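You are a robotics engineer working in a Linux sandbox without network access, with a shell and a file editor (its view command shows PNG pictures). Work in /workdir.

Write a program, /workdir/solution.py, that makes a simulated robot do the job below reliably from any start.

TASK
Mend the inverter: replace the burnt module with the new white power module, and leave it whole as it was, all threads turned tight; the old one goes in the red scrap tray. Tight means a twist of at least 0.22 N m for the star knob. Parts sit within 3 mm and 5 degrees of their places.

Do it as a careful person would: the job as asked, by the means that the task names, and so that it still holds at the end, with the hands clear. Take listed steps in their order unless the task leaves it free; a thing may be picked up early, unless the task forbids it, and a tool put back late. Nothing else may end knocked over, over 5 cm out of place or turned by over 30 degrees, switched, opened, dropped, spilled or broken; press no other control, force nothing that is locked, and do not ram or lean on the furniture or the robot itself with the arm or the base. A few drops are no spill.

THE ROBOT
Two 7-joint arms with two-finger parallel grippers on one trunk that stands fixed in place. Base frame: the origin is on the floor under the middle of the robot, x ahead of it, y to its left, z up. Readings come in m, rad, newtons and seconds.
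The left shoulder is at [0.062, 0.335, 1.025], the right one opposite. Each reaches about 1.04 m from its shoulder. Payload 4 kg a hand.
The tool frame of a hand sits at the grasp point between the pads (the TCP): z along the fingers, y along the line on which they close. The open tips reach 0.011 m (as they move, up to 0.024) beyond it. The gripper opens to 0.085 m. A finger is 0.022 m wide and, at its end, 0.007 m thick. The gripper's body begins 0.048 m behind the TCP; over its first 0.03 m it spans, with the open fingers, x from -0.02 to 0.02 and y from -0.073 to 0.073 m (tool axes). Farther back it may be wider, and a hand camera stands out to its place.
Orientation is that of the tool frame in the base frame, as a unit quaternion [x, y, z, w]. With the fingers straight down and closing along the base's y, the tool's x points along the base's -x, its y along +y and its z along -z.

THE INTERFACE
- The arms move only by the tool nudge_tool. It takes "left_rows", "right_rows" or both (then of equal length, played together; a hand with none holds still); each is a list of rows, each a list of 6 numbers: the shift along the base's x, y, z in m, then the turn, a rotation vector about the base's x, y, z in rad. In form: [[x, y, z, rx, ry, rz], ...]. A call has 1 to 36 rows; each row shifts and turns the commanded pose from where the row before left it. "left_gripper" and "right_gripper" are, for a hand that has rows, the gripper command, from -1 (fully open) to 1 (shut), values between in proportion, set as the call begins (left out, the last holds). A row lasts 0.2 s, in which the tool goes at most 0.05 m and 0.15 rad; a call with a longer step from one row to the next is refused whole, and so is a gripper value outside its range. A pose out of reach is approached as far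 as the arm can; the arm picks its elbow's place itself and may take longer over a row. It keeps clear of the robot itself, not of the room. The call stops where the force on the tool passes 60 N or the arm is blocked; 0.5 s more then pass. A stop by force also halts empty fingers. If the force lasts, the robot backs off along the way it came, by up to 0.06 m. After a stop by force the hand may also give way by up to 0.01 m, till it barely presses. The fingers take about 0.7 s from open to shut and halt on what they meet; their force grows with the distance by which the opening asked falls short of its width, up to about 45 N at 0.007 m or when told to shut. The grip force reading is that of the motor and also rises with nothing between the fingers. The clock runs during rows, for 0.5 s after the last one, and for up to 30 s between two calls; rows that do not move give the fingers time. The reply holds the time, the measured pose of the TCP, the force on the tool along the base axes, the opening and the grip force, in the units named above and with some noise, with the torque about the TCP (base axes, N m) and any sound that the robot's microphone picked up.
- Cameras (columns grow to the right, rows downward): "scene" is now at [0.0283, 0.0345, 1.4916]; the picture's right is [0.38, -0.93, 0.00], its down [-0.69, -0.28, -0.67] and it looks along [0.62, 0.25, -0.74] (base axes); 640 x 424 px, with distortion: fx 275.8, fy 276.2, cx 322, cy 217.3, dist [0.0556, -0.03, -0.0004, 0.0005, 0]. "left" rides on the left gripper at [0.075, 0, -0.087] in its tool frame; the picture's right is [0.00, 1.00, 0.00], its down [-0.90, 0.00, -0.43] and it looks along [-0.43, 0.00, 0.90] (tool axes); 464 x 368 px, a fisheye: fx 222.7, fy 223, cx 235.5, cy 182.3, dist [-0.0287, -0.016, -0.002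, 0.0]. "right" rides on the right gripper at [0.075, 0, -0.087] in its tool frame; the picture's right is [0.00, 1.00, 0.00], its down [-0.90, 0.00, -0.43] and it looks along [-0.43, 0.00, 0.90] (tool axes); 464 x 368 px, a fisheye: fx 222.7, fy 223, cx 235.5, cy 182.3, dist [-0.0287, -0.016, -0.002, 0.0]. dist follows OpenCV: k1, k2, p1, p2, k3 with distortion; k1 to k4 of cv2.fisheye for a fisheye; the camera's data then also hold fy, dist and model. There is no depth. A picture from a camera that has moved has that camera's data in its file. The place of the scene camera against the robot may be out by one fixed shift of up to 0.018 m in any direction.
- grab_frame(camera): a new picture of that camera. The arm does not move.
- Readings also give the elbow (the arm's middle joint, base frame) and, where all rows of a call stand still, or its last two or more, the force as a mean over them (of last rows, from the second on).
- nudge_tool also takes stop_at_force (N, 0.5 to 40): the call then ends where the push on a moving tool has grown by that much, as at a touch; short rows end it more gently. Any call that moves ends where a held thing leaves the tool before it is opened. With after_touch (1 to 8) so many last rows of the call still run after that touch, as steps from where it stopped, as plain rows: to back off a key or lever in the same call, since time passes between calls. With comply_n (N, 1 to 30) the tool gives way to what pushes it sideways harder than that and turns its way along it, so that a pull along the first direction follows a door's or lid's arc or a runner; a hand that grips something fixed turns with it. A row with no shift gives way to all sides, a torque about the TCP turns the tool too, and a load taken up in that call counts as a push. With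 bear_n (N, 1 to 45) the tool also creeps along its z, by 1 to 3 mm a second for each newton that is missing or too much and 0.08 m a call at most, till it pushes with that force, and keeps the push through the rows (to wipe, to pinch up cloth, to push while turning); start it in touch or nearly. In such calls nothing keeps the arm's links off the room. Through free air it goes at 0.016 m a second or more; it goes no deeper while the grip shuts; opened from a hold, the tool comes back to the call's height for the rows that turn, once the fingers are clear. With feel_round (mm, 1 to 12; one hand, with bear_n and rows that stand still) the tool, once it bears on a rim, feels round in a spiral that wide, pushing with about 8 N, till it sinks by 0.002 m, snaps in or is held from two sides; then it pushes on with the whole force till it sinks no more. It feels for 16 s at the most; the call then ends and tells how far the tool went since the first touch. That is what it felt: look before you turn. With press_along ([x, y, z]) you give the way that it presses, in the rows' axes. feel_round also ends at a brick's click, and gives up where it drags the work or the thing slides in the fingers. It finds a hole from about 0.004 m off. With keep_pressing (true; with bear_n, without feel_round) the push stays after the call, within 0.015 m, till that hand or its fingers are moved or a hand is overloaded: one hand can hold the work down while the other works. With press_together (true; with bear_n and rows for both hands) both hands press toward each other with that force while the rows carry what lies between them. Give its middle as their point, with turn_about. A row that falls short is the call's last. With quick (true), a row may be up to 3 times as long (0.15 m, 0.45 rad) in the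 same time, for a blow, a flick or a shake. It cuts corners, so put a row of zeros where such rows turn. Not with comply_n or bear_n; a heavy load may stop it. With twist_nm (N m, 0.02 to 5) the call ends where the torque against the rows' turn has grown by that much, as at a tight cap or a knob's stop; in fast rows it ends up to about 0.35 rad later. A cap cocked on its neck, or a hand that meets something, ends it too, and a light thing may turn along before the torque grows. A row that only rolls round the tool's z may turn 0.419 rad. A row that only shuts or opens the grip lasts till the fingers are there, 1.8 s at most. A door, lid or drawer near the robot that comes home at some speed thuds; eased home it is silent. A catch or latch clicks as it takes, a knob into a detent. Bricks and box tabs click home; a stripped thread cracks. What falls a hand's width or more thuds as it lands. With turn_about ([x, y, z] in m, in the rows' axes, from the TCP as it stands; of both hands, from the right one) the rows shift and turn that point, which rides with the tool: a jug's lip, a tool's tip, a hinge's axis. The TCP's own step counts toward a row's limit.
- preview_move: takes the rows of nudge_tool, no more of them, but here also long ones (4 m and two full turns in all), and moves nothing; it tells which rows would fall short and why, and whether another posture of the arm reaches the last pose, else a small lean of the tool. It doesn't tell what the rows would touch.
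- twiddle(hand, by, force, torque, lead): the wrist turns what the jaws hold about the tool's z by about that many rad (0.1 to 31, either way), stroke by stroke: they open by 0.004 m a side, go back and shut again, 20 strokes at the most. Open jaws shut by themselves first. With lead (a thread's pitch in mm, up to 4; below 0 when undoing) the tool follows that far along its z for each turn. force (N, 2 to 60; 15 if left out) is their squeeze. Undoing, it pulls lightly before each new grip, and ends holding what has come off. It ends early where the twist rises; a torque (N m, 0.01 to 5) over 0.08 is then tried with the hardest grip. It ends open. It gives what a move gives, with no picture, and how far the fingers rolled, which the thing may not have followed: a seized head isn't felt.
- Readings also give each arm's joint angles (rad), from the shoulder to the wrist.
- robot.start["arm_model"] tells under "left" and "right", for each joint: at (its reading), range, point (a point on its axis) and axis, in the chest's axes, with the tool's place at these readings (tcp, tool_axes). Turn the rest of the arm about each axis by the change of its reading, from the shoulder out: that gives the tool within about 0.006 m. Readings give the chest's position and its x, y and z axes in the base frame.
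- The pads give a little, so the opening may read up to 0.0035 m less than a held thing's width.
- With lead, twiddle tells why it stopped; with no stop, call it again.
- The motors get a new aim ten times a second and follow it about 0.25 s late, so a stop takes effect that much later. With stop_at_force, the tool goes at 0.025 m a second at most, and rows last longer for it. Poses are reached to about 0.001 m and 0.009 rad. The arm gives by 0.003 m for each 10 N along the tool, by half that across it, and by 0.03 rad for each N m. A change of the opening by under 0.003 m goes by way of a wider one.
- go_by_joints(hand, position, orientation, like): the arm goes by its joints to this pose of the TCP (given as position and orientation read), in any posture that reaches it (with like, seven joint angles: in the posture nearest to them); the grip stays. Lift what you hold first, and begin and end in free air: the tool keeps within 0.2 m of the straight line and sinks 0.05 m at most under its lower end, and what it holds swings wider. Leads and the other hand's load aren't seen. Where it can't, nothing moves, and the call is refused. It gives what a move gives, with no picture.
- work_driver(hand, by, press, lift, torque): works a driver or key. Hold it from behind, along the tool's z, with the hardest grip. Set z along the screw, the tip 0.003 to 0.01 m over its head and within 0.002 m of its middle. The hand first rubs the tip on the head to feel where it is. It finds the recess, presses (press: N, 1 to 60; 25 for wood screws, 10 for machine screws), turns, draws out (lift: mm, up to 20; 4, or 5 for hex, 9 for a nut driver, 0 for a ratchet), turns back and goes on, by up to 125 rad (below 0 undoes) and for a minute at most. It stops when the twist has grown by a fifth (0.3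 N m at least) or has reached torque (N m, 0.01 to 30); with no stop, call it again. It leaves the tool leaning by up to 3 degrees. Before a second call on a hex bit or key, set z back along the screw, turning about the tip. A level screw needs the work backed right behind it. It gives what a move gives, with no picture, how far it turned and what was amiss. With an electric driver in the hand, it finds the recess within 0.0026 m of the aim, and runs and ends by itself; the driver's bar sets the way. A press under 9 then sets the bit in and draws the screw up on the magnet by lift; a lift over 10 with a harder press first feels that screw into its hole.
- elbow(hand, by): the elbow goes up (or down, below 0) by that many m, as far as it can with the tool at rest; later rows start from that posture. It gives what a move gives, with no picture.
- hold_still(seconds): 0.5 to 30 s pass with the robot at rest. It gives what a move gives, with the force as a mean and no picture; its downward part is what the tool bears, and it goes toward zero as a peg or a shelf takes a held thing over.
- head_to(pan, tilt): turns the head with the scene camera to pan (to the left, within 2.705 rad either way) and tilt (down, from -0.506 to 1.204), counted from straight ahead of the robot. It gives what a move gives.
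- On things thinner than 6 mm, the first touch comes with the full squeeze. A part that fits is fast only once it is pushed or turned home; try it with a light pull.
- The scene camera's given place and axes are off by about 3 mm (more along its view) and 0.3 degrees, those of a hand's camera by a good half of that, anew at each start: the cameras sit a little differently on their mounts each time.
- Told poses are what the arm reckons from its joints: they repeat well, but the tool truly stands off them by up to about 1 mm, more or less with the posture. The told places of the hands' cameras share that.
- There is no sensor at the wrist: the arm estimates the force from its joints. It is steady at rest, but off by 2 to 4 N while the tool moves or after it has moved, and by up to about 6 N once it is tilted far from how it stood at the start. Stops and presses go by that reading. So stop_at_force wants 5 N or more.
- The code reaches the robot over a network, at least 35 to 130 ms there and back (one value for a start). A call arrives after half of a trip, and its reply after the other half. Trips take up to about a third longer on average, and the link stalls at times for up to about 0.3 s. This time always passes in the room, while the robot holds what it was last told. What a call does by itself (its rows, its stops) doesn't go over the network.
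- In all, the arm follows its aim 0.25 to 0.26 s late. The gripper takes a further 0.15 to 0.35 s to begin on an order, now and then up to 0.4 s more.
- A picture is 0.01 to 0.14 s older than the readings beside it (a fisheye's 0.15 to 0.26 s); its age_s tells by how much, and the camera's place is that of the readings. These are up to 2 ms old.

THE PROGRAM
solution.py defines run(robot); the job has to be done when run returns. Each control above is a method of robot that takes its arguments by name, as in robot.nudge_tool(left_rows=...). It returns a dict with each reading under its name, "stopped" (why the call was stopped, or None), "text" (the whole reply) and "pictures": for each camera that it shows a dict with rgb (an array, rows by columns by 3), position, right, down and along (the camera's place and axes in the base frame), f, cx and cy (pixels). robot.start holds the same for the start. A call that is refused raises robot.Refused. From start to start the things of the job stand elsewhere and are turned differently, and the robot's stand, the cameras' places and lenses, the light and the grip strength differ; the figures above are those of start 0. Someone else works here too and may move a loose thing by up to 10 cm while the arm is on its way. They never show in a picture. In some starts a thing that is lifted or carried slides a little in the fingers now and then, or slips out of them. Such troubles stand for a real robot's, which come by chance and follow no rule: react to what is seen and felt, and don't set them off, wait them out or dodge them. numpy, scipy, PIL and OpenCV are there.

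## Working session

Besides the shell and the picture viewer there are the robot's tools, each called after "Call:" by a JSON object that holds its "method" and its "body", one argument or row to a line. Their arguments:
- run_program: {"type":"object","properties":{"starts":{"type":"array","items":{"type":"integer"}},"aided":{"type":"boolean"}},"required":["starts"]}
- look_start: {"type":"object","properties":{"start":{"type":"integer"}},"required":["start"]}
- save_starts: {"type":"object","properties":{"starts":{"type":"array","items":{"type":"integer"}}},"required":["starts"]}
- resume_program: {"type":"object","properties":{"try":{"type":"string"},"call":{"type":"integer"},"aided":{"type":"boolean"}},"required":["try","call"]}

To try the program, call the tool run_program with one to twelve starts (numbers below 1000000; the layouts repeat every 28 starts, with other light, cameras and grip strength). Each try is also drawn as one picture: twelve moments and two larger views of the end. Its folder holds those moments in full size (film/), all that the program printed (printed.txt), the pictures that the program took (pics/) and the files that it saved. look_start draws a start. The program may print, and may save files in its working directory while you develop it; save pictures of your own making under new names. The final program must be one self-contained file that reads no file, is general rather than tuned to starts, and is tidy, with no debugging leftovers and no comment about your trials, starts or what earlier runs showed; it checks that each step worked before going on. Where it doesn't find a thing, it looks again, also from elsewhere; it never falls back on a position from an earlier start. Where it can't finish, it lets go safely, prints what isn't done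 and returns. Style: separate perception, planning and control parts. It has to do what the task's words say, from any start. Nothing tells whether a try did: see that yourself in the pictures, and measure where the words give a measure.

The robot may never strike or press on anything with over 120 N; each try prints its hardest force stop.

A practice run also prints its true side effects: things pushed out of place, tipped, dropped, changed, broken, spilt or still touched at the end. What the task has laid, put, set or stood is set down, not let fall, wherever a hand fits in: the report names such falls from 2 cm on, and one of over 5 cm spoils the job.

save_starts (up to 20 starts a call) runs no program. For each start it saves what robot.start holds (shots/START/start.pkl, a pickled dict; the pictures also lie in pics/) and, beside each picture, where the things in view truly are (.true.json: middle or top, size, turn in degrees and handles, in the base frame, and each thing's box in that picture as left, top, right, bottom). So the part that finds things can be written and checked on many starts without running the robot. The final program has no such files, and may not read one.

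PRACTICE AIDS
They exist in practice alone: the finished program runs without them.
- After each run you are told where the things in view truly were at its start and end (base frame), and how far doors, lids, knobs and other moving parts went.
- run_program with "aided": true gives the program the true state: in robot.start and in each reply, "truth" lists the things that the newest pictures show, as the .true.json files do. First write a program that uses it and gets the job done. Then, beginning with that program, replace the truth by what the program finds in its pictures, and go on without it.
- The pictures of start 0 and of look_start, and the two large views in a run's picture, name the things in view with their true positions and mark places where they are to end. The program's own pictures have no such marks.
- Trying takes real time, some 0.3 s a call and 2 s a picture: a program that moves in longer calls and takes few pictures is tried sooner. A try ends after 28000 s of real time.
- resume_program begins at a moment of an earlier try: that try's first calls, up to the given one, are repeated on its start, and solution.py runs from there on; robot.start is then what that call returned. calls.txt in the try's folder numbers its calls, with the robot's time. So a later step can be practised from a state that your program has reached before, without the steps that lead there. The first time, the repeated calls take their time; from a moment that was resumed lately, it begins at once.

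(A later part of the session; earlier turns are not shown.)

```bash
cd /workdir && cat dev/p2_perception.py
```

```text
# ======================================================================================
# Perception: colours, cameras, and fitting the shapes to pictures
# ======================================================================================

def ramp(value, start, end):
    """0 at start, 1 at end, and straight between."""
    return np.clip((value - start) / (end - start), 0, 1)


def colour_maps(rgb):
    """How surely each pixel has each colour. The green bench serves as the colour reference."""
    smooth = cv2.GaussianBlur(rgb, (0, 0), 0.9) + 4
    red, blue = np.log(smooth[..., 0] / smooth[..., 1]), np.log(smooth[..., 2] / smooth[..., 1])
    light = smooth.max(axis=2)
    green = (-0.6 < red + blue) & (red + blue < -0.22) & (np.abs(red - blue) < 0.4) & (light > 60)
    if not green.any():
        green = light > 0
    red, blue, light = red - np.median(red[green]), blue - np.median(blue[green]), light / np.median(light[green])
    lit = ramp(light, 0.15, 0.25)
    return {
        "bench": np.min([ramp(red, 0.1, 0.04), ramp(red, -0.3, -0.2), ramp(blue, 0.15, 0.08),
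                         ramp(blue, -0.3, -0.2), ramp(light, 0.25, 0.35)], axis=0),
        "pale": np.min([ramp(red, 0.03, 0.11), ramp(red, 0.5, 0.4), ramp(blue, -0.2, -0.1),
                        ramp(blue, 0.4, 0.3), ramp(light, 0.35, 0.55)], axis=0),
        "dark": np.min([ramp(light, 0.8, 0.5), ramp(red, 1.0, 0.7), ramp(blue - red, 0.6, 0.4),
                        np.maximum(ramp(red + blue, -0.05, 0.1), 1 - lit)], axis=0),
        "orange": np.min([ramp(red, 0.3, 0.45), ramp(red - blue, 0.25, 0.5), ramp(red + blue, 0.9, 0.6), lit], axis=0),
        "red": np.min([ramp(red, 0.5, 1.1), ramp(blue, -0.45, -0.25), lit], axis=0),
        "blue": np.min([ramp(blue - red, 0.2, 0.7), ramp(blue, 0.2, 0.4), lit], axis=0),
        "any": np.ones_like(light),
    }


def sample(image, pixels):
    """The image's values at these pixels, of any array shape."""
    where = np.ascontiguousarray(pixels, np.float32).reshape(len(pixels), -1, 2)
    return cv2.remap(image, where, None, cv2.INTER_LINEAR).reshape(pixels.shape[:-1] + image.shape[2:])


class View:
    """A picture with its camera. For a hand's camera, also the tool's pose and the opening."""

    def __init__(self, picture, tool=None, opening=None):
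        self.rgb = np.asarray(picture["rgb"], np.float32)
        self.colours = {name: image.astype(np.float32) for name, image in colour_maps(self.rgb).items()}
        self.tool, self.opening = tool, opening
        self.hand = None if tool is None else Thing("hand", hand_shape(opening), tool)
        self.eye = self.told_eye = np.asarray(picture["position"])
        self.axes = self.told_axes = Rotation.from_matrix(
            [picture["right"], picture["down"], picture["along"]]).as_matrix()
        self.focal = np.array([picture["f"], picture.get("fy", picture["f"])])
        self.centre = np.array([picture["cx"], picture["cy"]])
        self.dist = np.r_[picture.get("dist", []), np.zeros(5)][:5]
        self.fisheye = picture.get("model") == "fisheye"

    def remount(self, error):
        """Allow for the camera sitting off its told place by this shift and turn, in tool axes."""
        shift, turn = error.reshape(2, 3) @ self.tool[:3, :3].T
        self.eye, self.axes = self.told_eye + shift, self.told_axes @ pose(turn=-turn)[:3, :3]
        return self

    def project(self, points):
        x, y, z = np.moveaxis((points - self.eye) @ self.axes.T, -1, 0)
        if self.fisheye:
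            radius = np.hypot(x, y) + 1e-12
            angle = np.minimum(np.arctan2(radius, z), 1.5)
            scale = angle * np.polyval([*self.dist[3::-1], 1], angle ** 2) / radius
            return np.stack([x * scale, y * scale], axis=-1) * self.focal + self.centre
        k1, k2, p1, p2, k3 = self.dist
        x, y = x / np.maximum(z, 1e-6), y / np.maximum(z, 1e-6)
        square = np.minimum(x * x + y * y, 2.5)
        scale = np.polyval([k3, k2, k1, 1], square)
        return np.stack([x * scale + 2 * p1 * x * y + p2 * (square + 2 * x * x),
                         y * scale + 2 * p2 * x * y + p1 * (square + 2 * y * y)], axis=-1) * self.focal + self.centre

    def shows(self, points, others=(), past_hand=True):
        """Which points are in the picture and hidden neither by the hand nor by the other things."""
        pixels = self.project(points)
        seen = np.all((pixels > 4) & (pixels < np.array(self.rgb.shape[1::-1]) - 5), axis=1)
        if self.fisheye:
            seen &= np.linalg.norm(pixels - self.centre, axis=1) < 0.99 * self.focal[0]
        if self.hand and past_hand:
            seen &= ~self.hand.hides(self.eye, points, 0.001)
        for other in others:
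            seen &= ~other.hides(self.eye, points, 0.0005)
        return seen


@dataclass
class Outline:
    """The points of a thing's outline that a view should show."""
    points: np.ndarray             # in the thing's own frame
    pixels: np.ndarray
    normals: np.ndarray            # outward, in the picture
    colours: np.ndarray
    visible: float                 # their share of the whole outline

    def profiles(self, view, steps):
        """For each point, how far the pixels at these steps outward have the thing's colour."""
        result = np.zeros((len(self.points), len(steps)))
        where = self.pixels[:, None] + steps[:, None] * self.normals[:, None]
        for colour in set(self.colours):
            result[self.colours == colour] = sample(view.colours[colour], where[self.colours == colour])
        return result


def outline_of(view, thing, others=()):
    eye = apply(inverse(thing.frame), view.eye)
    rims = [(prism.colour, *prism.rim(eye)) for prism in thing.shape.prisms if prism.colour]
    colours = np.concatenate([[colour] * len(points) for colour, points, _ in rims])
    points, outward = (np.vstack([rim[k] for rim in rims]) for k in (1, 2))
    outward *= np.linalg.norm(points - eye, axis=1, keepdims=True) / view.focal[0]
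    beyond = eye + 2 * (points + outward - eye)
    keep = np.ones(len(points), bool)
    for prism in thing.shape.prisms:
        keep &= ~prism.hides(eye, points, -0.0003)
        keep &= ~(prism.hides(eye, beyond, 0) & (colours == prism.colour))
    whole = max(keep.sum(), 1)
    for side in (-2, 2):
        keep &= view.shows(apply(thing.frame, points + side * outward), others, thing.name != "pads")
    points, outward = points[keep], outward[keep]
    pixels = view.project(apply(thing.frame, points))
    normals = unit(view.project(apply(thing.frame, points + outward)) - pixels)
    return Outline(points, pixels, normals, colours[keep], keep.sum() / whole)


def find_edges(view, outline, reach):
    """How many pixels outward of each outline point the picture has the edge (nan: nowhere in reach)."""
    steps = np.arange(-reach - 3, reach + 3.1, 0.5)
    drop = ndimage.correlate1d(outline.profiles(view, steps), np.r_[np.ones(6), 0, -np.ones(6)] / 6)[:, 6:-6]
    steps = steps[6:-6]
    best = np.argmax((drop + 0.01) * (1 - 0.4 * (steps / reach) ** 2), axis=1)
    near = steps[best][:, None] + np.arange(-2.5, 2.6, 0.25)
    rgb = sample(view.rgb, outline.pixels[:, None] + near[..., None] * outline.normals[:, None])
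    slope = np.linalg.norm(rgb[:, 4:] - rgb[:, :-4], axis=2)
    weight = np.maximum(slope - 0.6 * slope.max(axis=1, keepdims=True), 0) + 1e-9
    edges = np.sum(weight * near[:, 2:-2], axis=1) / weight.sum(axis=1)
    found = np.where(outline.colours == "any", slope.max(axis=1) > 10, drop[np.arange(len(best)), best] > 0.3)
    return np.where(found, edges, np.nan)


@dataclass
class Fit:
    """A pose found for a thing, and how well the pictures bear it out."""
    frame: np.ndarray
    visible: float = 0.0           # the share of the outline that nothing hides
    confirmed: float = 0.0         # the share of that which lies on an edge of the right colour
    refuted: float = 0.0           # and which has a wrong colour on its inside

    @property
    def score(self):
        return (self.confirmed - self.refuted) * min(self.visible / 0.8, 1)


ON_LEVEL = np.array([0.05, 0.05, 1e-6, 1e-6, 1e-6, 0.5])       # how far a pose may be off, per axis
UPRIGHT = np.array([0.05, 0.05, 0.05, 1e-6, 1e-6, 0.5])
ANY_POSE = np.array([0.05, 0.05, 0.01, 0.1, 0.1, 0.5])


def edge_misfit(view, thing, others, reach):
    """Match the outline to the picture. Gives the errors as a function of the thing's pose."""
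    outline = outline_of(view, thing, others)
    edges = find_edges(view, outline, reach) if len(outline.points) else np.zeros(0)
    found = ~np.isnan(edges)
    points, normals = outline.points[found], outline.normals[found]
    targets = outline.pixels[found] + edges[found, None] * normals

    def errors(frame):
        off = np.sum((view.project(apply(frame, points)) - targets) * normals, axis=1) / (0.25 * reach)
        return np.sign(off) * np.sqrt(np.log1p(off ** 2))      # so that stray edges count little
    return errors


def fit_pose(views, thing, others=(), spread=ON_LEVEL, reaches=(8, 5, 3, 2)):
    """Move the thing until its outline lies on the edges in the views."""
    step, frame = np.zeros(6), thing.frame
    for reach in reaches:
        misfits = [edge_misfit(view, thing.at(frame), others, reach) for view in views]

        def errors(scaled):
            moved = stepped(thing.frame, scaled * spread)
            return np.concatenate([scaled, *[misfit(moved) for misfit in misfits]])

        step = least_squares(errors, step, method="lm", max_nfev=100).x
        frame = stepped(thing.frame, step * spread)
    return rate_pose(views, thing.at(frame), others)


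def rate_pose(views, thing, others=()):
    confirmed, refuted, visible = [], [], 0.0
    for view in views:
        outline = outline_of(view, thing, others)
        coloured = outline.colours != "any"
        if coloured.any():
            visible = max(visible, outline.visible)
            confirmed += list(np.abs(find_edges(view, outline, 2)[coloured]) < 1.5)
            refuted += list(outline.profiles(view, np.array([-1.0, -2.0, -3.0]))[coloured].max(axis=1) < 0.3)
    return Fit(thing.frame, visible, np.mean(confirmed), np.mean(refuted)) if refuted else Fit(thing.frame)


def calibrate(views, thing):
    """The camera's error on its mount and the thing's pose, from views all round it and of the pads."""
    spread = np.r_[0.002, 0.002, 0.004, 0.003, 0.003, 0.003, UPRIGHT]
    values = np.zeros(12)
    for reach in (8, 6, 4, 3, 2, 2):
        misfits = []
        for view in views:
            view.remount((values * spread)[:6])
            misfits.append((edge_misfit(view, thing.at(stepped(thing.frame, (values * spread)[6:])), (), reach),
                            edge_misfit(view, Thing("pads", pad_faces(view.opening), view.tool), (), reach)))

        def errors(scaled):
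            mount, step = np.split(scaled * spread, 2)
            result = [scaled]
            for view, (of_thing, of_pads) in zip(views, misfits):
                view.remount(mount)
                result += [0.5 * of_thing(stepped(thing.frame, step)), of_pads(view.tool)]
            return np.concatenate(result)

        values = least_squares(errors, values, method="lm", max_nfev=200).x
    mount, step = np.split(values * spread, 2)
    return mount, rate_pose([view.remount(mount) for view in views], thing.at(stepped(thing.frame, step)))


def level_grid(centre, radius, cell):
    steps = np.arange(-radius, radius + cell / 2, cell)
    return centre + np.stack(np.meshgrid(steps, steps, [0.0], indexing="ij"), axis=-1)[:, :, 0]


def likely_spots(view, thing, others, radius):
    """Places within radius of the thing where a patch of its colour and size stands out."""
    length, width, height = thing.shape.size
    cell = 0.004
    grid = level_grid(apply(thing.frame, 0.7 * height * Z), radius + length, cell)
    seen = view.shows(grid.reshape(-1, 3), others).reshape(grid.shape[:2])
    colour = sample(view.colours[thing.shape.colour], view.project(grid)) * seen
    clutter = (1 - sample(view.colours["bench"], view.project(grid))) * seen
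    scale = 0.3 * np.sqrt(length * width) / cell
    contrast = ndimage.gaussian_filter(colour, scale) - ndimage.gaussian_filter((colour + clutter) / 2, 2.5 * scale)
    peaks = (contrast == ndimage.maximum_filter(contrast, int(3 * scale))) & (contrast > 0.1)
    spots = grid[peaks][np.argsort(-contrast[peaks])]
    spots = spots - (apply(thing.frame, 0.7 * height * Z) - thing.frame[:3, 3])
    return [spot for spot in spots if np.linalg.norm(spot - thing.frame[:3, 3]) < radius][:5]


def rough_poses(view, thing, spot):
    """The turns about the vertical, and shifts from the spot, at which the outline matches best."""
    length, width, height = thing.shape.size
    colour = cv2.GaussianBlur(view.colours[thing.shape.colour], (0, 0), 1.2)
    shifts = level_grid(np.zeros(3), 0.25 * length, 0.025 * length).reshape(-1, 3)
    middle = spot + 0.7 * height * Z
    offsets = (view.project(middle + shifts) - view.project(middle))[:, None]
    period = thing.shape.period if tilt_of(thing.frame) < 0.1 else 2 * np.pi
    rated = []
    for yaw in np.arange(0, period, np.pi / 24):
        frame = stepped(thing.frame, np.r_[spot - thing.frame[:3, 3], yaw * Z])
        outline = outline_of(view, thing.at(frame))
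        if outline.visible > 0.4:
            use = np.flatnonzero(outline.colours == thing.shape.colour)[::2]
            pixels, normals = outline.pixels[use] + offsets, 2 * outline.normals[use]
            drop = np.mean(sample(colour, pixels - normals) - sample(colour, pixels + normals), axis=1)
            rated.append((drop.max() * outline.visible, pose(shifts[np.argmax(drop)]) @ frame))
    return sorted(rated, key=lambda pair: -pair[0])[:2]


def search(views, thing, others, radius, spread=ON_LEVEL):
    """The best fit for the thing within radius of its given place, turned any way about the vertical."""
    fits = [Fit(thing.frame)]
    for view in views:
        rough = [pair for spot in likely_spots(view, thing, others, radius) for pair in rough_poses(view, thing, spot)]
        for _, frame in sorted(rough, key=lambda pair: -pair[0])[:3]:
            fits.append(fit_pose(views, thing.at(frame), others, spread))
    return max(fits, key=lambda fit: fit.score)


def darkness(view, thing):
    """How dark the top of the thing is, from 0 to 1."""
    top = level_grid(thing.shape.size[2] * Z, 0.4 * thing.shape.size[1], 0.002)
    return sample(view.colours["dark"], view.project(apply(thing.frame, top))).mean()


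class Scene:
    """What is known of the workplace: the things, which of them sit on the heat sink, and the bare bench."""

    CELL = 0.005

    def __init__(self, sink_frame):
        self.level = sink_frame[2, 3]
        self.things = {SINK_NAME: Thing(SINK_NAME, SINK, sink_frame)}
        self.mounted = set()
        self.grid = level_grid(sink_frame[:3, 3], 0.45, self.CELL)
        self.bare = np.zeros(self.grid.shape[:2], bool)

    @property
    def sink(self):
        return self.things[SINK_NAME]

    def others(self, *names):
        return [thing for name, thing in self.things.items() if name not in names]

    def put(self, thing, mounted=False):
        if thing.name == SINK_NAME:
            for name in self.mounted:
                self.things[name] = self.things[name].at(thing.frame @ inverse(self.sink.frame) @ self.things[name].frame)
        self.things[thing.name] = thing
        self.mounted = self.mounted | {thing.name} if mounted else self.mounted - {thing.name}

    def remove(self, name):
        self.things.pop(name, None)
        self.mounted.discard(name)

    def map_bench(self, view, load=()):
        """Note where the view shows bare bench, and where something else."""
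        points = self.grid.reshape(-1, 3)
        seen = view.shows(points, [*self.others(), *load]) & (unit(view.eye - points)[:, 2] > 0.4)
        seen = seen.reshape(self.bare.shape)
        self.bare[seen] = sample(view.colours["bench"], view.project(self.grid))[seen] > 0.5

    def cells_of(self, points):
        cells = np.rint((points[..., :2] - self.grid[0, 0, :2]) / self.CELL).astype(int)
        return tuple(np.moveaxis(np.clip(cells, 0, len(self.bare) - 1), -1, 0))
```

```bash
cd /workdir && cat dev/p3_planning.py dev/p4_control.py
```

```text
# ======================================================================================
# Planning: grips, places and paths
# ======================================================================================

WRIST_LIMIT = 2.85                 # of the last joint, with a margin
CAMERA = block((0.03, 0.105), (-0.025, 0.025), (-0.13, -0.072))


@dataclass(frozen=True)
class Grip:
    angle: float                   # of the closing line against the part's length
    width: float
    tip_height: float              # of the fingertips above the part's foot
    play: float = 0.016            # how much wider the fingers open


MODULE_GRIPS = (Grip(0, 0.05, 0.01), Grip(np.pi / 2, 0.028, 0.01))
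GRIPS = {                          # only the first grip of each part serves to fit it
    GUARD: (Grip(np.pi / 2, 0.046, 0.036, 0.024),),
    KNOB: (Grip(np.pi / 2, 0.032, 0.006, 0.022),),
    BAR: (Grip(np.pi / 2, 0.02, 0.003, 0.02),),
    WHITE_MODULE: MODULE_GRIPS,
    BURNT_MODULE: MODULE_GRIPS,
}


@dataclass
class Posture:
    """What the planner needs to know of the arm."""
    tool: np.ndarray
    wrist: float                   # the angle of the last joint
    shoulder: np.ndarray

    def turn_to(self, goal):
        """The turn about the vertical that leads to the goal within the wrist's range, and the wrist's angle there."""
        bearings = [np.arctan2(*(frame[:3, 3] - self.shoulder)[1::-1]) for frame in (self.tool, goal)]
        turns = wrapped(yaw_of(goal) - yaw_of(self.tool)) + np.array([-2, 0, 2]) * np.pi
        wrists = self.wrist - turns + 0.85 * (bearings[1] - bearings[0])
        best = np.argmin(10 * np.maximum(np.abs(wrists) - WRIST_LIMIT, 0) + 0.1 * np.abs(turns))
        return turns[best], wrists[best]

    def awkwardness(self, goal):
        turn, wrist = self.turn_to(goal)
        return 0.02 * abs(turn) + 0.05 * abs(wrist + 1) + 20 * max(abs(wrist) - WRIST_LIMIT + 0.2, 0)

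    def within_reach(self, goal):
        """The goal, with the fingers leaning outward as far as is needed for the arm to get there."""
        axis = unit(np.cross(goal[:3, 3] - self.shoulder, Z))
        for lean in np.arange(0, 0.7, 0.02):
            leaning = stepped(goal, np.r_[0, 0, 0, lean * axis])
            if np.linalg.norm(apply(leaning, -0.31 * Z) - self.shoulder) < 0.727:
                break
        return leaning


def hand_points(opening):
    return np.vstack([hand_shape(opening).points, CAMERA.edge_points[::2]])


def clearance(points, things):
    return min(thing.gap(points).min() for thing in things)


def crowding(scene, tool, opening, spared):
    """A cost for how near the hand comes to the known things, and to whatever else may stand about."""
    points = apply(tool, hand_points(opening))
    unknown = ~scene.bare & np.all([thing.gap(scene.grid + 0.002 * Z) > 0.01 for thing in scene.others()], axis=0)
    depth = ndimage.distance_transform_edt(unknown)[scene.cells_of(points)] * scene.CELL
    heights = np.where(depth > 0.006, 0.02 + 2 * depth, 0)
    overlap = np.maximum(np.minimum(heights, 0.25) - (points[:, 2] - scene.level), 0).mean()
    gap = clearance(points, scene.others(spared))
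    return min(40 * overlap, 0.8) + 1000 * max(0.002 - gap, 0)


def plan_grip(scene, thing, posture):
    """The best grip for the thing where it lies, and the tool's pose for it."""
    options = []
    for rank, grip in enumerate(GRIPS[thing.shape]):
        position = apply(thing.frame, (grip.tip_height + tip_reach(grip.width)) * Z)
        for turn in np.arange(0, 2 * np.pi - 0.01, thing.shape.period):
            tool = posture.within_reach(fingers_down(position, yaw_of(thing.frame) + grip.angle - np.pi / 2 + turn))
            cost = 1.5 * rank + posture.awkwardness(tool) + crowding(scene, tool, grip.width + grip.play, thing.name)
            options.append((cost, grip, tool))
    return min(options, key=lambda option: option[0])[1:]


def plan_release(scene, places, load, opening, posture):
    """Of these poses for the held part, the one that the hand serves best."""
    def cost(place):
        tool = place @ inverse(load.frame)
        return posture.awkwardness(tool) + crowding(scene, tool, opening, load.name)
    return min(places, key=cost)


def plan_parking(scene, thing, posture):
    """A place on the bare bench, near the inverter and with room for the hand, or None."""
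    bare = ndimage.binary_closing(scene.bare)
    for other in scene.others(thing.name):
        bare &= other.gap(scene.grid + (other.frame[2, 3] - scene.level + 0.002) * Z) > 0.005
    room = ndimage.distance_transform_edt(bare) * scene.CELL
    length, width, _ = thing.shape.size
    upright = pose(turn=yaw_of(thing.frame) * Z)
    spine = apply(upright, np.linspace(-0.5, 0.5, 7)[:, None] * (length - width / 2) * X)
    room = np.min([room[scene.cells_of(scene.grid + point)] for point in spine], axis=0) - width / 2
    reach = np.linalg.norm((scene.grid - posture.shoulder)[..., :2], axis=-1)
    cost = np.linalg.norm(scene.grid - thing.frame[:3, 3], axis=-1) - 8 * np.minimum(room, 0.06)
    cost[(room < 0.025) | (reach > 0.67) | (reach < 0.4)] = np.inf
    if np.isinf(cost.min()):
        return None
    return pose(scene.grid[np.unravel_index(np.argmin(cost), cost.shape)]) @ upright


def straight_path(start, goal, pace, turn=0.0):
    """Poses from the start to the goal, at most pace apart, with this turn about the vertical on the way."""
    twist = np.r_[0, 0, 0, turn * Z]
    step = step_between(start, stepped(goal, -twist))
    count = int(max(np.linalg.norm(step[:3]) / pace, (abs(turn) + np.linalg.norm(step[3:])) / 0.14)) + 1
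    return [stepped(stepped(start, share * step), share * twist) for share in np.arange(1, count + 1) / count]


def plan_path(scene, posture, start, goal, points):
    """A path up, across and down, as low as the points that ride with the tool allow."""
    turn, _ = posture.turn_to(goal)
    lowest = max(start[2, 3], goal[2, 3])
    for height in lowest + np.arange(0, 0.2, 0.005):
        ends = [raised(end, height - end[2, 3]) for end in (start, goal)]
        swept = np.vstack([apply(frame, points) for frame in [ends[0], *straight_path(*ends, 0.01, turn)]])
        if swept[:, 2].min() > scene.level + 0.035 and clearance(swept, scene.others()) > 0.01:
            break
    ends = [posture.within_reach(end) for end in ends]
    return straight_path(start, ends[0], 0.02) + straight_path(*ends, 0.03, turn) + straight_path(ends[1], goal, 0.02)


# ======================================================================================
# Control: checked moves of the left arm
# ======================================================================================

class Mishap(Exception):
    """A step went wrong, but may be tried again."""


class Slipped(Mishap):
    """The held part has left the fingers."""


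class Failure(Exception):
    """The job cannot go on."""


class Arm:
    TOUCH = 7.0                    # N: the push that counts as a touch
    PITCH = 1.25                   # mm a turn, of the knob's thread
    ELBOW_UP = [0.2, 0.8, 0.4, 1.1, -0.3, 1.3, -1.4]

    def __init__(self, robot):
        self.robot = robot
        self.shoulder = np.array(robot.start["arm_model"]["left"]["point"][1]) + robot.start["chest position"]
        self.held_width = None
        self.camera_error = np.zeros(6)
        self.read(robot.start)

    def read(self, reply, aim=None):
        """Take in a reply. Without an aim, or after a stop, later moves start from the measured pose."""
        self.tool = pose(reply["left_position"], Rotation.from_quat(reply["left_orientation"]).as_rotvec())
        self.opening = reply["left_gripper_width"]
        self.joints = np.array(reply["left_joint angles"])
        self.stopped = reply["stopped"] or ""
        self.aim = self.tool if aim is None or self.stopped else aim
        if self.held_width and (self.opening < self.held_width - 0.006 or "left the tool" in self.stopped):
            self.held_width = None
            raise Slipped("it slipped out of the fingers")

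    @property
    def posture(self):
        return Posture(self.tool, self.joints[6], self.shoulder)

    def follow(self, path, **options):
        """Go through the poses. Tells whether that ran to its end."""
        for first in range(0, len(path), 36):
            poses = path[first:first + 36]
            rows = [step_between(a, b).tolist() for a, b in zip([self.aim, *poses], poses)]
            reply = self.robot.nudge_tool(left_rows=rows, **options)
            self.read(reply, None if "bear_n" in options else poses[-1])
            if self.stopped:
                return False
        return True

    def travel(self, path):
        """Follow a path through free air, and make sure of the arrival."""
        if not self.follow([*path, path[-1]]):
            raise Mishap(f"the arm was stopped: {self.stopped}")
        off = step_between(self.tool, path[-1])
        if np.linalg.norm(off[:3]) > 0.012 or np.linalg.norm(off[3:]) > 0.06:
            self.aim = self.tool
            raise Mishap("the arm did not get to its goal")
        self.aim = stepped(self.aim, -0.5 * off)

    def trim(self, goal):
        """Go the last bit to the goal, in damped steps since the joints stick a little."""
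        for _ in range(4):
            off = step_between(self.tool, goal)
            if np.linalg.norm(off[:2]) < 0.0004 and np.linalg.norm(off[3:]) < 0.007:
                break
            self.follow(straight_path(self.aim, stepped(self.aim, 0.6 * off), 0.01))

    def rise(self, height, **options):
        return self.follow(straight_path(self.aim, raised(self.aim, height), 0.005), **options)

    def lower_to(self, height, force=TOUCH):
        """Go straight down to this height or to a touch. Tells how far above the height the tool ends."""
        for _ in range(3):
            before = self.tool[2, 3]
            if self.rise(height - before, stop_at_force=force) or before - self.tool[2, 3] < 0.001:
                break
        return self.tool[2, 3] - height

    def set_down(self, height):
        """Lower the held part until it rests. Tells how far above this height the tool then is."""
        self.lower_to(height - 0.012)
        return self.tool[2, 3] - height

    def feel_for_hole(self):
        self.follow([self.aim] * 3, bear_n=8, feel_round=4)

    def open_to(self, width):
        self.held_width = None
        self.follow([self.aim], left_gripper=float(np.clip(1 - 2 * width / 0.085, -1, 1)))

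    def grasp(self, width):
        self.follow([self.aim], left_gripper=1)
        if not -0.004 < self.opening - width < 0.005:
            raise Mishap("the fingers did not close on it")
        self.held_width = self.opening

    def look(self):
        picture = self.robot.grab_frame(camera="left")["pictures"]["left"]
        return View(picture, self.tool, self.opening).remount(self.camera_error)

    def take_posture(self, goal):
        """Go to the goal by the joints, with the elbow up and the wrist well inside its range."""
        self.read(self.robot.go_by_joints(hand="left", position=goal[:3, 3].tolist(), like=self.ELBOW_UP,
                                          orientation=Rotation.from_matrix(goal[:3, :3]).as_quat().tolist()))

    def wrench(self, angle, torque):
        """Turn the held knob slowly, pressing the heat sink to the bench. Tells whether the torque was met."""
        step = np.r_[0, 0, 0, angle / 30 * Z]
        path = [stepped(self.aim, count * step) for count in range(1, 31)]
        return not self.follow(path, bear_n=15, twist_nm=torque) and "twist" in self.stopped

    def spin(self, angle, **options):
        """Run the knob along its thread, stroke by stroke: down for an angle above 0."""
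        self.held_width = None
        self.read(self.robot.twiddle(hand="left", by=angle, lead=np.sign(angle) * self.PITCH, force=15, **options))


def stow_right_arm(robot):
    """Take the idle arm out of the way, in front of its own shoulder."""
    shoulder = np.array(robot.start["arm_model"]["right"]["point"][1]) + robot.start["chest position"]
    shift = shoulder + [0.27, 0.03, 0.055] - robot.start["right_position"]
    count = int(np.linalg.norm(shift) / 0.04) + 1
    robot.nudge_tool(right_rows=[[*(shift / count).tolist(), 0, 0, 0]] * count)
```

```bash
cd /workdir && cat dev/p5_job.py dev/p9_dev.py dev/build.sh dev/vis.py
```

```text
# ======================================================================================
# The job
# ======================================================================================

GUARD_NAME, KNOB_NAME, BAR_NAME, TRAY_NAME = "guard", "knob", "clamp bar", "scrap tray"
NEW_NAME, BURNT_NAME = "new module", "burnt module"

GUARD_PLACE = pose(PLATE * Z)      # places on the heat sink
BAR_PLACE = pose((PLATE + 0.022) * Z)
KNOB_PLACE = pose((PLATE + 0.032) * Z)
SEAT_PLACES = [pose((x, 0, PLATE), np.pi / 2 * Z) for x in SEATS]

SURE = 0.6                         # the least score of a fit that is acted on
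TIGHT = 0.38                       # N m: well over the 0.22 asked for, far below what the thread bears
ATTEMPTS = 5


class Repair:
    def __init__(self, robot):
        self.robot = robot
        self.arm = Arm(robot)
        self.scene = None
        self.load = None           # the held part, with its pose in the tool frame
        self.grip = None
        self.seat = None           # the place of the burnt module on the heat sink

    # ---- moving and looking ----

    def move_to(self, goal):
        points = hand_points(self.arm.opening)
        if self.load:
            points = np.vstack([points, apply(self.load.frame, self.load.shape.points)])
        posture = self.arm.posture
        self.arm.travel(plan_path(self.scene, posture, self.arm.aim, posture.within_reach(goal), points))

    def carried(self):
        return [self.load.at(self.arm.tool @ self.load.frame)] if self.load else []

    def look_from(self, position, yaw):
        self.move_to(fingers_down(position, yaw))
        view = self.arm.look()
        self.scene.map_bench(view, self.carried())
        return view

    def find_inverter(self):
        """The guard's pose, roughly, with the hand brought over it."""
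        for pan in (None, 0.4, 0.9, -0.1):
            if pan is not None:
                self.robot.head_to(pan=pan, tilt=0.85)
            view = View(self.robot.grab_frame(camera="scene")["pictures"]["scene"])
            fits = []
            for level in np.arange(0.68, 0.91, 0.05):
                ahead = view.eye + view.axes[2] * (level - view.eye[2]) / view.axes[2, 2]
                fits.append(search([view], Thing(GUARD_NAME, GUARD, pose(ahead)), (), 0.4, UPRIGHT))
            for fit in sorted(fits, key=lambda fit: -fit.score)[:2]:
                position = fit.frame[:3, 3]
                above = fingers_down([*(position[:2] - 0.1 * unit(position[:2])), max(position[2] + 0.2, 1.02)], -1.57)
                self.arm.take_posture(self.arm.posture.within_reach(above))
                fit = search([self.arm.look()], Thing(GUARD_NAME, GUARD, fit.frame), (), 0.15, UPRIGHT)
                if fit.score > 0.75:
                    return fit.frame
        raise Failure("the inverter was not found")

    def survey(self):
        """Measure the inverter from all round, which also calibrates the camera, and map the bench."""
        stow_right_arm(self.robot)
        self.arm.open_to(0.085)
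        guard = Thing(GUARD_NAME, GUARD, self.find_inverter())
        guard = guard.at(pose(guard.frame[:3, 3], (wrapped(yaw_of(guard.frame) + np.pi / 2, np.pi) - np.pi / 2) * Z))
        self.scene = Scene(guard.frame @ inverse(GUARD_PLACE))
        self.scene.put(guard, mounted=True)
        for _ in range(ATTEMPTS):
            views = []
            for height, yaw in ((0.18, -0.1), (0.18, -3.1), (0.18, -1.57), (0.11, -1.57)):
                self.move_to(fingers_down(apply(guard.frame, height * Z), yaw))
                views.append(self.arm.look())
            guard = guard.at(nearest_turn(search(views[-1:], guard, (), 0.15, UPRIGHT).frame, guard))
            self.arm.camera_error, fit = calibrate(views, guard)
            if fit.score > 0.85:
                break
        else:
            raise Failure("the inverter could not be measured")
        self.scene = scene = Scene(fit.frame @ inverse(GUARD_PLACE))
        parts = [(GUARD_NAME, GUARD, GUARD_PLACE), (KNOB_NAME, KNOB, KNOB_PLACE), (BAR_NAME, BAR, BAR_PLACE),
                 *[(f"module {index}", WHITE_MODULE, place) for index, place in enumerate(SEAT_PLACES)]]
        for name, shape, place in parts:
            scene.put(Thing(name, shape, scene.sink.frame @ place), mounted=True)
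        for name, shape in ((TRAY_NAME, TRAY), (NEW_NAME, WHITE_MODULE)):
            thing = Thing(name, shape, scene.sink.frame)
            fit = search(views[:3], thing, scene.others(), 0.4)
            scene.put(thing.at(fit.frame) if fit.score > SURE else self.hunt(thing))
        for view in views:
            scene.map_bench(view)

    def hunt(self, thing):
        """Look for a thing that is not where it should be, from more and more places."""
        scene = self.scene
        scene.remove(thing.name)
        around = [thing.frame[:3, 3], *[scene.sink.frame[:3, 3] + shift for shift in (-0.12 * X, -0.2 * Y, 0.2 * Y)]]
        for centre in around:
            for yaw in (-1.57, -3.1, -0.3):
                view = self.look_from([*centre[:2], scene.level + 0.2], yaw)
                flat = thing.at(pose([*centre[:2], scene.level], yaw_of(thing.frame) * Z))
                fit = search([view], flat, scene.others() + self.carried(), 0.3)
                if fit.score > SURE:
                    return thing.at(nearest_turn(fit.frame, thing))
        raise Failure(f"the {thing.name} was not found")

    def measure(self, view, thing):
        """The thing as the view shows it, at or near its last place, or None."""
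        others = self.scene.others(thing.name) + self.carried()
        fit = fit_pose([view], thing, others)
        if fit.confirmed - fit.refuted < 0.7 or fit.visible < 0.3:
            if thing.name == SINK_NAME:
                others = [other for other in others if other.name not in self.scene.mounted]
            fit = max(fit, search([view], thing, others, 0.15), key=lambda fit: fit.score)
            if fit.score < SURE:
                return None
        return thing.at(nearest_turn(fit.frame, thing))

    def locate(self, name, viewpoint):
        """Measure a thing from the viewpoint, a function of the thing, following it if it has been moved."""
        for _ in range(ATTEMPTS):
            known = self.scene.things[name]
            self.move_to(viewpoint(known))
            view = self.arm.look()
            found = self.measure(view, known)
            self.scene.put(found or self.hunt(known))
            if found and distance(found.frame, known.frame) < 0.012:
                self.scene.map_bench(view, self.carried())
                return view
        raise Failure(f"the {name} could not be measured")

    def locate_sink(self):
        """Measure the heat sink from above; from beside it while the guard in the hand blocks the view."""
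        def viewpoint(sink):
            aside = -0.085 * X if self.load and self.load.shape is GUARD else 0
            yaw = wrapped(yaw_of(sink.frame) + np.pi / 2, np.pi) - np.pi / 2
            return fingers_down(apply(sink.frame, 0.145 * Z) + aside, yaw)
        return self.locate(SINK_NAME, viewpoint)

    def locate_part(self, name):
        scene = self.scene
        if name not in scene.mounted or name == GUARD_NAME:
            mounted, before = name in scene.mounted, scene.things[name].frame
            self.locate(name, lambda thing: raised(plan_grip(scene, thing, self.arm.posture)[1], 0.055))
            if mounted:
                guard = scene.things[name]
                scene.put(scene.sink.at(guard.frame @ inverse(before) @ scene.sink.frame))
                scene.put(guard, mounted=True)
            return
        view = self.locate_sink()
        part = scene.things[name]
        turns = np.arange(4) * np.pi / 12 if part.shape is KNOB else [0]
        spread = np.array([0.0003, 0.0003, 1e-6, 1e-6, 1e-6, 0.2 if part.shape is KNOB else 0.02])
        fits = [fit_pose([view], part.at(part.frame @ pose(turn=turn * Z)), scene.others(name), spread, (3, 2))
                for turn in turns]
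        scene.put(part.at(max(fits, key=lambda fit: fit.score).frame), mounted=True)

    # ---- handling ----

    def close_on(self, name):
        """Look at the part, and take it between the fingers."""
        arm = self.arm
        arm.open_to(0.085)
        self.locate_part(name)
        part = self.scene.things[name]
        self.grip, tool = plan_grip(self.scene, part, arm.posture)
        arm.open_to(self.grip.width + self.grip.play)
        self.move_to(raised(tool, 0.035))
        arm.trim(raised(tool, 0.035))
        if arm.lower_to(tool[2, 3], 10) > 0.003:
            raise Mishap("the fingers met something on the way down")
        arm.grasp(self.grip.width)
        return part

    def lift(self, part):
        """Take the gripped part up, clear of whatever it sat on."""
        held = inverse(self.arm.tool) @ part.frame
        held[1, 3] = 0
        self.load = part.at(held)
        self.scene.remove(part.name)
        if not self.arm.rise(0.02, stop_at_force=20):
            raise Mishap("it is stuck")

    def pick(self, name):
        self.lift(self.close_on(name))

    def check_load(self, view):
        """Measure how the part lies in the hand. Tells whether it is still as it was taken."""
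        expected = self.carried()[0]
        spread = np.array([0.003, 0.003, 0.0007, 0.01, 0.01, 0.01])
        fit = fit_pose([view], expected, (), spread, (6, 4, 2))
        off = step_between(expected.frame, fit.frame)
        self.load = self.load.at(inverse(view.tool) @ fit.frame)
        return fit.confirmed > 0.5 and np.linalg.norm(off[:3]) < 0.003 and np.linalg.norm(off[3:]) < 0.035

    def let_go(self, mounted=False):
        part, self.load = self.carried()[0], None
        self.scene.put(part, mounted)
        self.arm.open_to(self.grip.width + self.grip.play)
        self.arm.rise(0.03)

    def put_down(self, place):
        """Set the held part down at the place. Tells whether it came to rest at the right height."""
        tool = place @ inverse(self.load.frame)
        self.move_to(raised(tool, 0.025))
        if abs(self.arm.set_down(tool[2, 3])) > 0.011:
            self.arm.rise(0.02)
            return False
        name = self.load.name
        self.let_go()
        part = self.scene.things[name]
        self.scene.put(part.at(pose([*part.frame[:2, 3], place[2, 3]], yaw_of(part.frame) * Z)))
        return True

    def park(self):
        for _ in range(ATTEMPTS):
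            place = plan_parking(self.scene, self.carried()[0], self.arm.posture)
            if place is None:
                break
            if self.put_down(place):
                return
            self.scene.bare[self.scene.cells_of(apply(place, self.load.shape.points))] = False
        raise Failure(f"there is no room on the bench for the {self.load.name}")

    def fit_in(self, place, depth, turns=1):
        """Bring the held part to its place on the heat sink, coming down the last depth, and push it home."""
        arm = self.arm
        if self.grip is not GRIPS[self.load.shape][0] or not self.check_load(arm.look()):
            raise Mishap("it does not lie well in the hand")
        if not self.check_load(self.locate_sink()):
            raise Mishap("it has shifted in the hand")
        places = [self.scene.sink.frame @ place @ pose(turn=2 * np.pi * k / turns * Z) for k in range(turns)]
        place = plan_release(self.scene, places, self.load, self.grip.width + self.grip.play, arm.posture)
        tool = place @ inverse(self.load.frame)
        self.move_to(raised(tool, depth + 0.014))
        arm.trim(raised(tool, depth + 0.014))
        if arm.set_down(tool[2, 3]) > 0.0025:
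            arm.feel_for_hole()
            if arm.tool[2, 3] - tool[2, 3] > 0.0025:
                arm.rise(0.02)
                raise Mishap("it did not go home")

    def verify(self, name, place):
        """Make sure by a look that the part sits in its place on the heat sink."""
        scene = self.scene
        part = scene.things[name]
        scene.put(part.at(nearest_turn(scene.sink.frame @ place, part)), mounted=True)
        self.arm.open_to(0.085)
        view = self.locate_sink()
        part = scene.things[name]
        fit = fit_pose([view], part, scene.others(name), reaches=(5, 3, 2))
        off = step_between(part.frame, fit.frame)
        if fit.refuted > 0.3 or np.linalg.norm(off[:3]) > 0.0025 or abs(off[5]) > 0.065:
            scene.put(part.at(fit.frame))
            raise Mishap("it does not sit in its place")

    def recover(self):
        """After a mishap: get the hand empty and clear."""
        for _ in range(ATTEMPTS):
            try:
                if self.load and self.arm.held_width:
                    self.park()
                elif self.load:
                    lost, self.load = self.carried()[0], None
                    self.arm.rise(0.02)
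                    self.arm.open_to(0.085)
                    self.scene.put(self.hunt(lost))
                else:
                    self.arm.open_to(min(self.arm.opening + 0.014, 0.085))
                    self.arm.rise(0.04)
                return
            except Mishap as mishap:
                print(f"  while recovering: {mishap}")
        raise Failure("the hand could not be freed")

    # ---- the steps ----

    def take_off_guard(self):
        self.pick(GUARD_NAME)
        self.park()

    def take_off_knob(self):
        arm = self.arm
        knob = self.close_on(KNOB_NAME)
        if KNOB_NAME in self.scene.mounted:
            held = inverse(arm.tool) @ knob.frame
            arm.wrench(0.5, 1.0)
            for _ in range(10):
                arm.spin(-31)
                if "come off" in arm.stopped:
                    break
            else:
                raise Failure("the knob does not come off its thread")
            arm.grasp(self.grip.width)
            knob = knob.at(arm.tool @ held)
        self.lift(knob)
        self.park()

    def take_off_bar(self):
        self.pick(BAR_NAME)
        self.park()

    def find_burnt_module(self):
        self.arm.open_to(0.085)
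        view = self.locate_sink()
        modules = [self.scene.things[f"module {index}"] for index in range(len(SEATS))]
        shades = [darkness(view, module) for module in modules]
        if np.ptp(shades) < 0.25:
            raise Mishap("neither module looks burnt")
        self.seat = SEAT_PLACES[np.argmax(shades)]
        self.scene.remove(modules[np.argmax(shades)].name)
        self.scene.put(Thing(BURNT_NAME, BURNT_MODULE, self.scene.sink.frame @ self.seat), mounted=True)

    def scrap_burnt_module(self):
        scene = self.scene
        self.pick(BURNT_NAME)

        def place_in(tray):
            places = [tray.frame @ pose(0.004 * Z, k * np.pi / 2 * Z) for k in range(4)]
            return plan_release(scene, places, self.load, self.grip.width + self.grip.play, self.arm.posture)

        self.locate(TRAY_NAME, lambda tray: raised(place_in(tray) @ inverse(self.load.frame), 0.07))
        tray = scene.things[TRAY_NAME]
        if not self.put_down(place_in(tray)):
            raise Mishap("it did not reach the floor of the tray")

    def fit_new_module(self):
        self.pick(NEW_NAME)
        self.fit_in(self.seat, 0.007, turns=2)
        self.let_go(mounted=True)
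        self.verify(NEW_NAME, self.seat)

    def fit_bar(self):
        self.pick(BAR_NAME)
        self.fit_in(BAR_PLACE, STUD_TOP - BAR_PLACE[2, 3])
        self.let_go(mounted=True)
        self.verify(BAR_NAME, BAR_PLACE)

    def fit_knob(self):
        arm = self.arm
        self.pick(KNOB_NAME)
        self.fit_in(pose((STUD_TOP - 0.0045) * Z), 0.0045, turns=6)
        knob, self.load = self.carried()[0], None
        self.scene.put(knob, mounted=True)
        start = arm.tool[2, 3]
        while start - arm.tool[2, 3] < 0.012:
            arm.spin(12, torque=0.25)
            if "twist" in arm.stopped:
                break
        if not 0.006 < start - arm.tool[2, 3] < 0.012:
            raise Mishap("it did not run down its thread")
        self.scene.put(knob.at(self.scene.sink.frame @ KNOB_PLACE), mounted=True)
        arm.open_to(self.grip.width + self.grip.play)
        arm.rise(0.03)

    def tighten_knob(self):
        self.close_on(KNOB_NAME)
        if not self.arm.wrench(-0.6, TIGHT):
            raise Mishap("it is not tight yet")
        self.arm.open_to(self.grip.width + self.grip.play)
        self.arm.rise(0.03)
        self.verify(BAR_NAME, BAR_PLACE)

    def fit_guard(self):
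        self.pick(GUARD_NAME)
        self.fit_in(GUARD_PLACE, 0.01)
        self.let_go(mounted=True)
        self.verify(GUARD_NAME, GUARD_PLACE)

    def do(self, step):
        for _ in range(ATTEMPTS):
            try:
                return step()
            except (Mishap, self.robot.Refused) as mishap:
                print(f"{step.__name__.replace('_', ' ')}: {mishap}; trying again")
                self.recover()
        raise Failure("it went wrong too often")

    def withdraw(self):
        """Set down what is held, and take the hand up and back from the work."""
        try:
            if self.load and self.arm.held_width:
                self.park()
        except (Mishap, Failure, self.robot.Refused):
            if self.load and self.arm.held_width:
                self.arm.lower_to(self.scene.level)
        self.load = None
        self.arm.open_to(min(self.arm.opening + 0.014, 0.085))
        self.arm.rise(0.05)


def nearest_turn(frame, thing):
    """Of the poses that look like this one, the one turned most like the thing's last pose."""
    turn = yaw_of(thing.frame) - yaw_of(frame)
    return frame @ pose(turn=(turn - wrapped(turn, thing.shape.period)) * Z)


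def run(robot):
    repair = Repair(robot)
    steps = [repair.survey, repair.take_off_guard, repair.take_off_knob, repair.take_off_bar,
             repair.find_burnt_module, repair.scrap_burnt_module, repair.fit_new_module, repair.fit_bar,
             repair.fit_knob, repair.tighten_knob, repair.fit_guard]
    try:
        while steps:
            repair.do(steps[0])
            steps.pop(0)
        print("The inverter is mended, and the burnt module lies in the scrap tray.")
    except Failure as failure:
        print(f"Stopped: {failure}. Not done:", ", ".join(step.__name__.replace("_", " ") for step in steps))
    repair.withdraw()


# ---- DEV ONLY ----
import pickle as _pk, traceback as _tb
np.set_printoptions(precision=4, suppress=True, linewidth=200)
_LOG = open('log.txt', 'w', buffering=1)
def _log(*a): print(*a, file=_LOG)
_print = print
def print(*a, **k):
    _print(*a, **k)
    if 'file' not in k: _print('PRINT', *a, file=_LOG)
def _fs(F): return f'{np.round(F[:3,3]*1e3,1)} yaw {np.degrees(yaw_of(F)):.1f} tilt {np.degrees(min(tilt_of(F),np.pi-tilt_of(F))):.1f}'
class _Rob:
    def __init__(s, r): s.r = r; s.start = r.start; s.Refused = r.Refused; s.n = 0; s.state = r.start; s.job = None
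    def __getattr__(s, name):
        f = getattr(s.r, name)
        def g(**k):
            s.n += 1
            try: d = f(**k)
            except s.r.Refused as e: _log(s.n, name, 'REFUSED', e); raise
            if name == 'grab_frame':
                j = s.job
                _pk.dump({**d, 'state': {a: b for a, b in s.state.items() if a.startswith('left_')}, 'mount': j.arm.camera_error,
                          'things': {n: t.frame for n, t in j.scene.things.items()} if j.scene else {}, 'load': j.load and (j.load.name, j.load.frame)}, open(f'p{s.n:03d}.pkl', 'wb'))
                _log(s.n, 'PIC', '; '.join(f"{t['name'].split()[0]} {t['centre'][:2]} {t['foot_top_z'][0]} y{t['yaw']} t{t['tilt']}" for t in d.get('truth', []) if 'centre' in t and 'yaw' in t and t['name'].split()[-1] not in ('caddy', 'leaflet', 'cloth', 'mat', 'bin')))
                return d
            s.state = d
            T = pose(d['left_position'], Rotation.from_quat(d['left_orientation']).as_rotvec())
            kk = {a: (f'{len(b)}x sum {np.round(np.sum(b,0)[:3]*1e3,1)} {np.degrees(np.sum(b,0)[5]):.1f}' if a.endswith('rows') else np.round(b, 2) if not isinstance(b, str) else b) for a, b in k.items()}
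            extra = [l for l in d['text'].split('\n') if l and not l.startswith(('left_', 'right_', 'chest', 'head', 't:', 'left joints', 'right joints', 'done'))]
            _log(s.n, f"t{d['t']:.0f}", name, ' '.join(f'{a}={b}' for a, b in kk.items()), '->', _fs(T @ pose(turn=np.pi*Y)), 'w', d['left_gripper_width'], 'F', d['left_wrist_force'], 'Tz', d['left_ft_torque'][2], 'j7', d['left_joint angles'][6], d['stopped'] or '', extra or '')
            return d
        return g
def _wrap(name):
    f = globals()[name]
    def g(views, thing, *a, **k):
        _depth.append(1)
        try: r = f(views, thing, *a, **k)
        finally: _depth.pop()
        q = r[1] if name == 'calibrate' else r
        if not _depth: _log('     ', name, thing.name, _fs(q.frame), 'moved', np.round(step_between(thing.frame, q.frame)*1e3, 1), f'vis {q.visible:.2f} conf {q.confirmed:.2f} ref {q.refuted:.2f}', r[0] if name == 'calibrate' else '')
        return r
    globals()[name] = g
_depth = []
for _n in ('fit_pose', 'search', 'calibrate'): _wrap(_n)
def _wrapm(cls, name, show=False):
    f = getattr(cls, name)
    def g(s, *a, **k):
        if not show: _log('==', name, *[x.__name__ if callable(x) else x for x in a if isinstance(x, str) or callable(x)])
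        r = f(s, *a, **k)
        if show: _log('     ', name, '=', r, _fs(s.load.frame) if getattr(s, 'load', None) else '')
        return r
    setattr(cls, name, g)
for _n in ('do', 'close_on', 'park', 'fit_in', 'verify', 'recover', 'hunt', 'withdraw'): _wrapm(Repair, _n)
_wrapm(Repair, 'check_load', True); _wrapm(Arm, 'set_down', True)
_init = Repair.__init__
def _i(s, robot): _init(s, robot); robot.job = s
Repair.__init__ = _i
_run = run
def run(robot):
    try: _run(_Rob(robot))
    except Exception: _log(_tb.format_exc()); raise
#!/bin/bash
# build.sh dev|final
cd /workdir/dev; cat p1_geometry.py p2_perception.py p3_planning.py p4_control.py p5_job.py > ../solution.py
[ "$1" = dev ] && cat p9_dev.py >> ../solution.py
python3 -m py_compile ../solution.py && wc -l ../solution.py; rm -rf ../__pycache__
import sys; sys.path.insert(0,'/workdir/dev')
from data import *
import os
for f in ('p1_geometry','p2_perception','p3_planning'):
    if os.path.exists(f'/workdir/dev/{f}.py'): exec(open(f'/workdir/dev/{f}.py').read())
def mkview(run,name,mount=np.zeros(6),w=None):
    d=load(run,name); p=list(d['pictures'].values())[0]
    if p['model']!='fisheye': return View(p),d
    if d.get('state'): T=toolof(d['state']); w=d['state']['left_gripper_width']
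    else:
        C=np.eye(4); C[:3,:3]=np.array([p['right'],p['down'],p['along']]).T; C[:3,3]=p['position']
        s=pickle.load(open('/workdir/shots/%s/start.pkl'%run.split('start')[1],'rb')); q=s['pictures']['left']
        C0=np.eye(4); C0[:3,:3]=np.array([q['right'],q['down'],q['along']]).T; C0[:3,3]=q['position']
        T=C@inverse(C0)@toolof(s); w=w or 0.085
    return View(p,T,w).remount(mount),d
def draw(view,things=(),others=(),sc=2,hand=False,base=None):
    im=view.rgb if base is None else base
    im=cv2.resize((255*(im/255.)**0.75).astype(np.uint8)[:,:,::-1].copy(),None,fx=sc,fy=sc,interpolation=cv2.INTER_CUBIC)
    P=lambda q:tuple(int(round(((x+0.5)*sc-0.5)*16)) for x in q)
    if hand:
        for pr in view.hand.shape.prisms:
            for q in view.project(apply(view.hand.frame,pr.edge_points)): cv2.circle(im,P(q),12,(255,255,0),-1,cv2.LINE_AA,4)
    for t in things:
        o=outline_of(view,t,[x for x in others if x is not t])
        if not len(o.points): continue
        e=find_edges(view,o,2)
        for q,x in zip(o.pixels,e): cv2.circle(im,P(q),16,(0,0,255) if np.isnan(x) else (0,255,0) if abs(x)<1.2 else (0,255,255),-1,cv2.LINE_AA,4)
    return im
def grid(ims,cols,out):
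    h=max(i.shape[0] for i in ims); w=max(i.shape[1] for i in ims)
    M=np.zeros((h*((len(ims)+cols-1)//cols),w*cols,3),np.uint8)
    for k,i in enumerate(ims): M[h*(k//cols):h*(k//cols)+i.shape[0],w*(k%cols):w*(k%cols)+i.shape[1]]=i
    cv2.imwrite(out,M)
SH={'guard':GUARD,'heat sink':SINK,'bar':BAR,'knob':KNOB,'white':WHITE_MODULE,'burnt':BURNT_MODULE,'tray':TRAY}
def truths(d):
    out=[]
    for t in d['truth']:
        for k,s in SH.items():
            if k in t['name'] and 'centre' in t:
                yaw=np.radians(t['yaw'])+(np.pi/2 if k in('white','burnt') else 0)
                n=k if not(k=='white' and t['centre'][2]>0.78 and abs(t['centre'][0]-.665)<.003 and abs((t['centre'][1]*1000+.5)//1%50-21)<2) else 'good'
                out.append(Thing(n,s,pose([*t['centre'][:2],t['foot_top_z'][0]],yaw*Z)))
    return out
```

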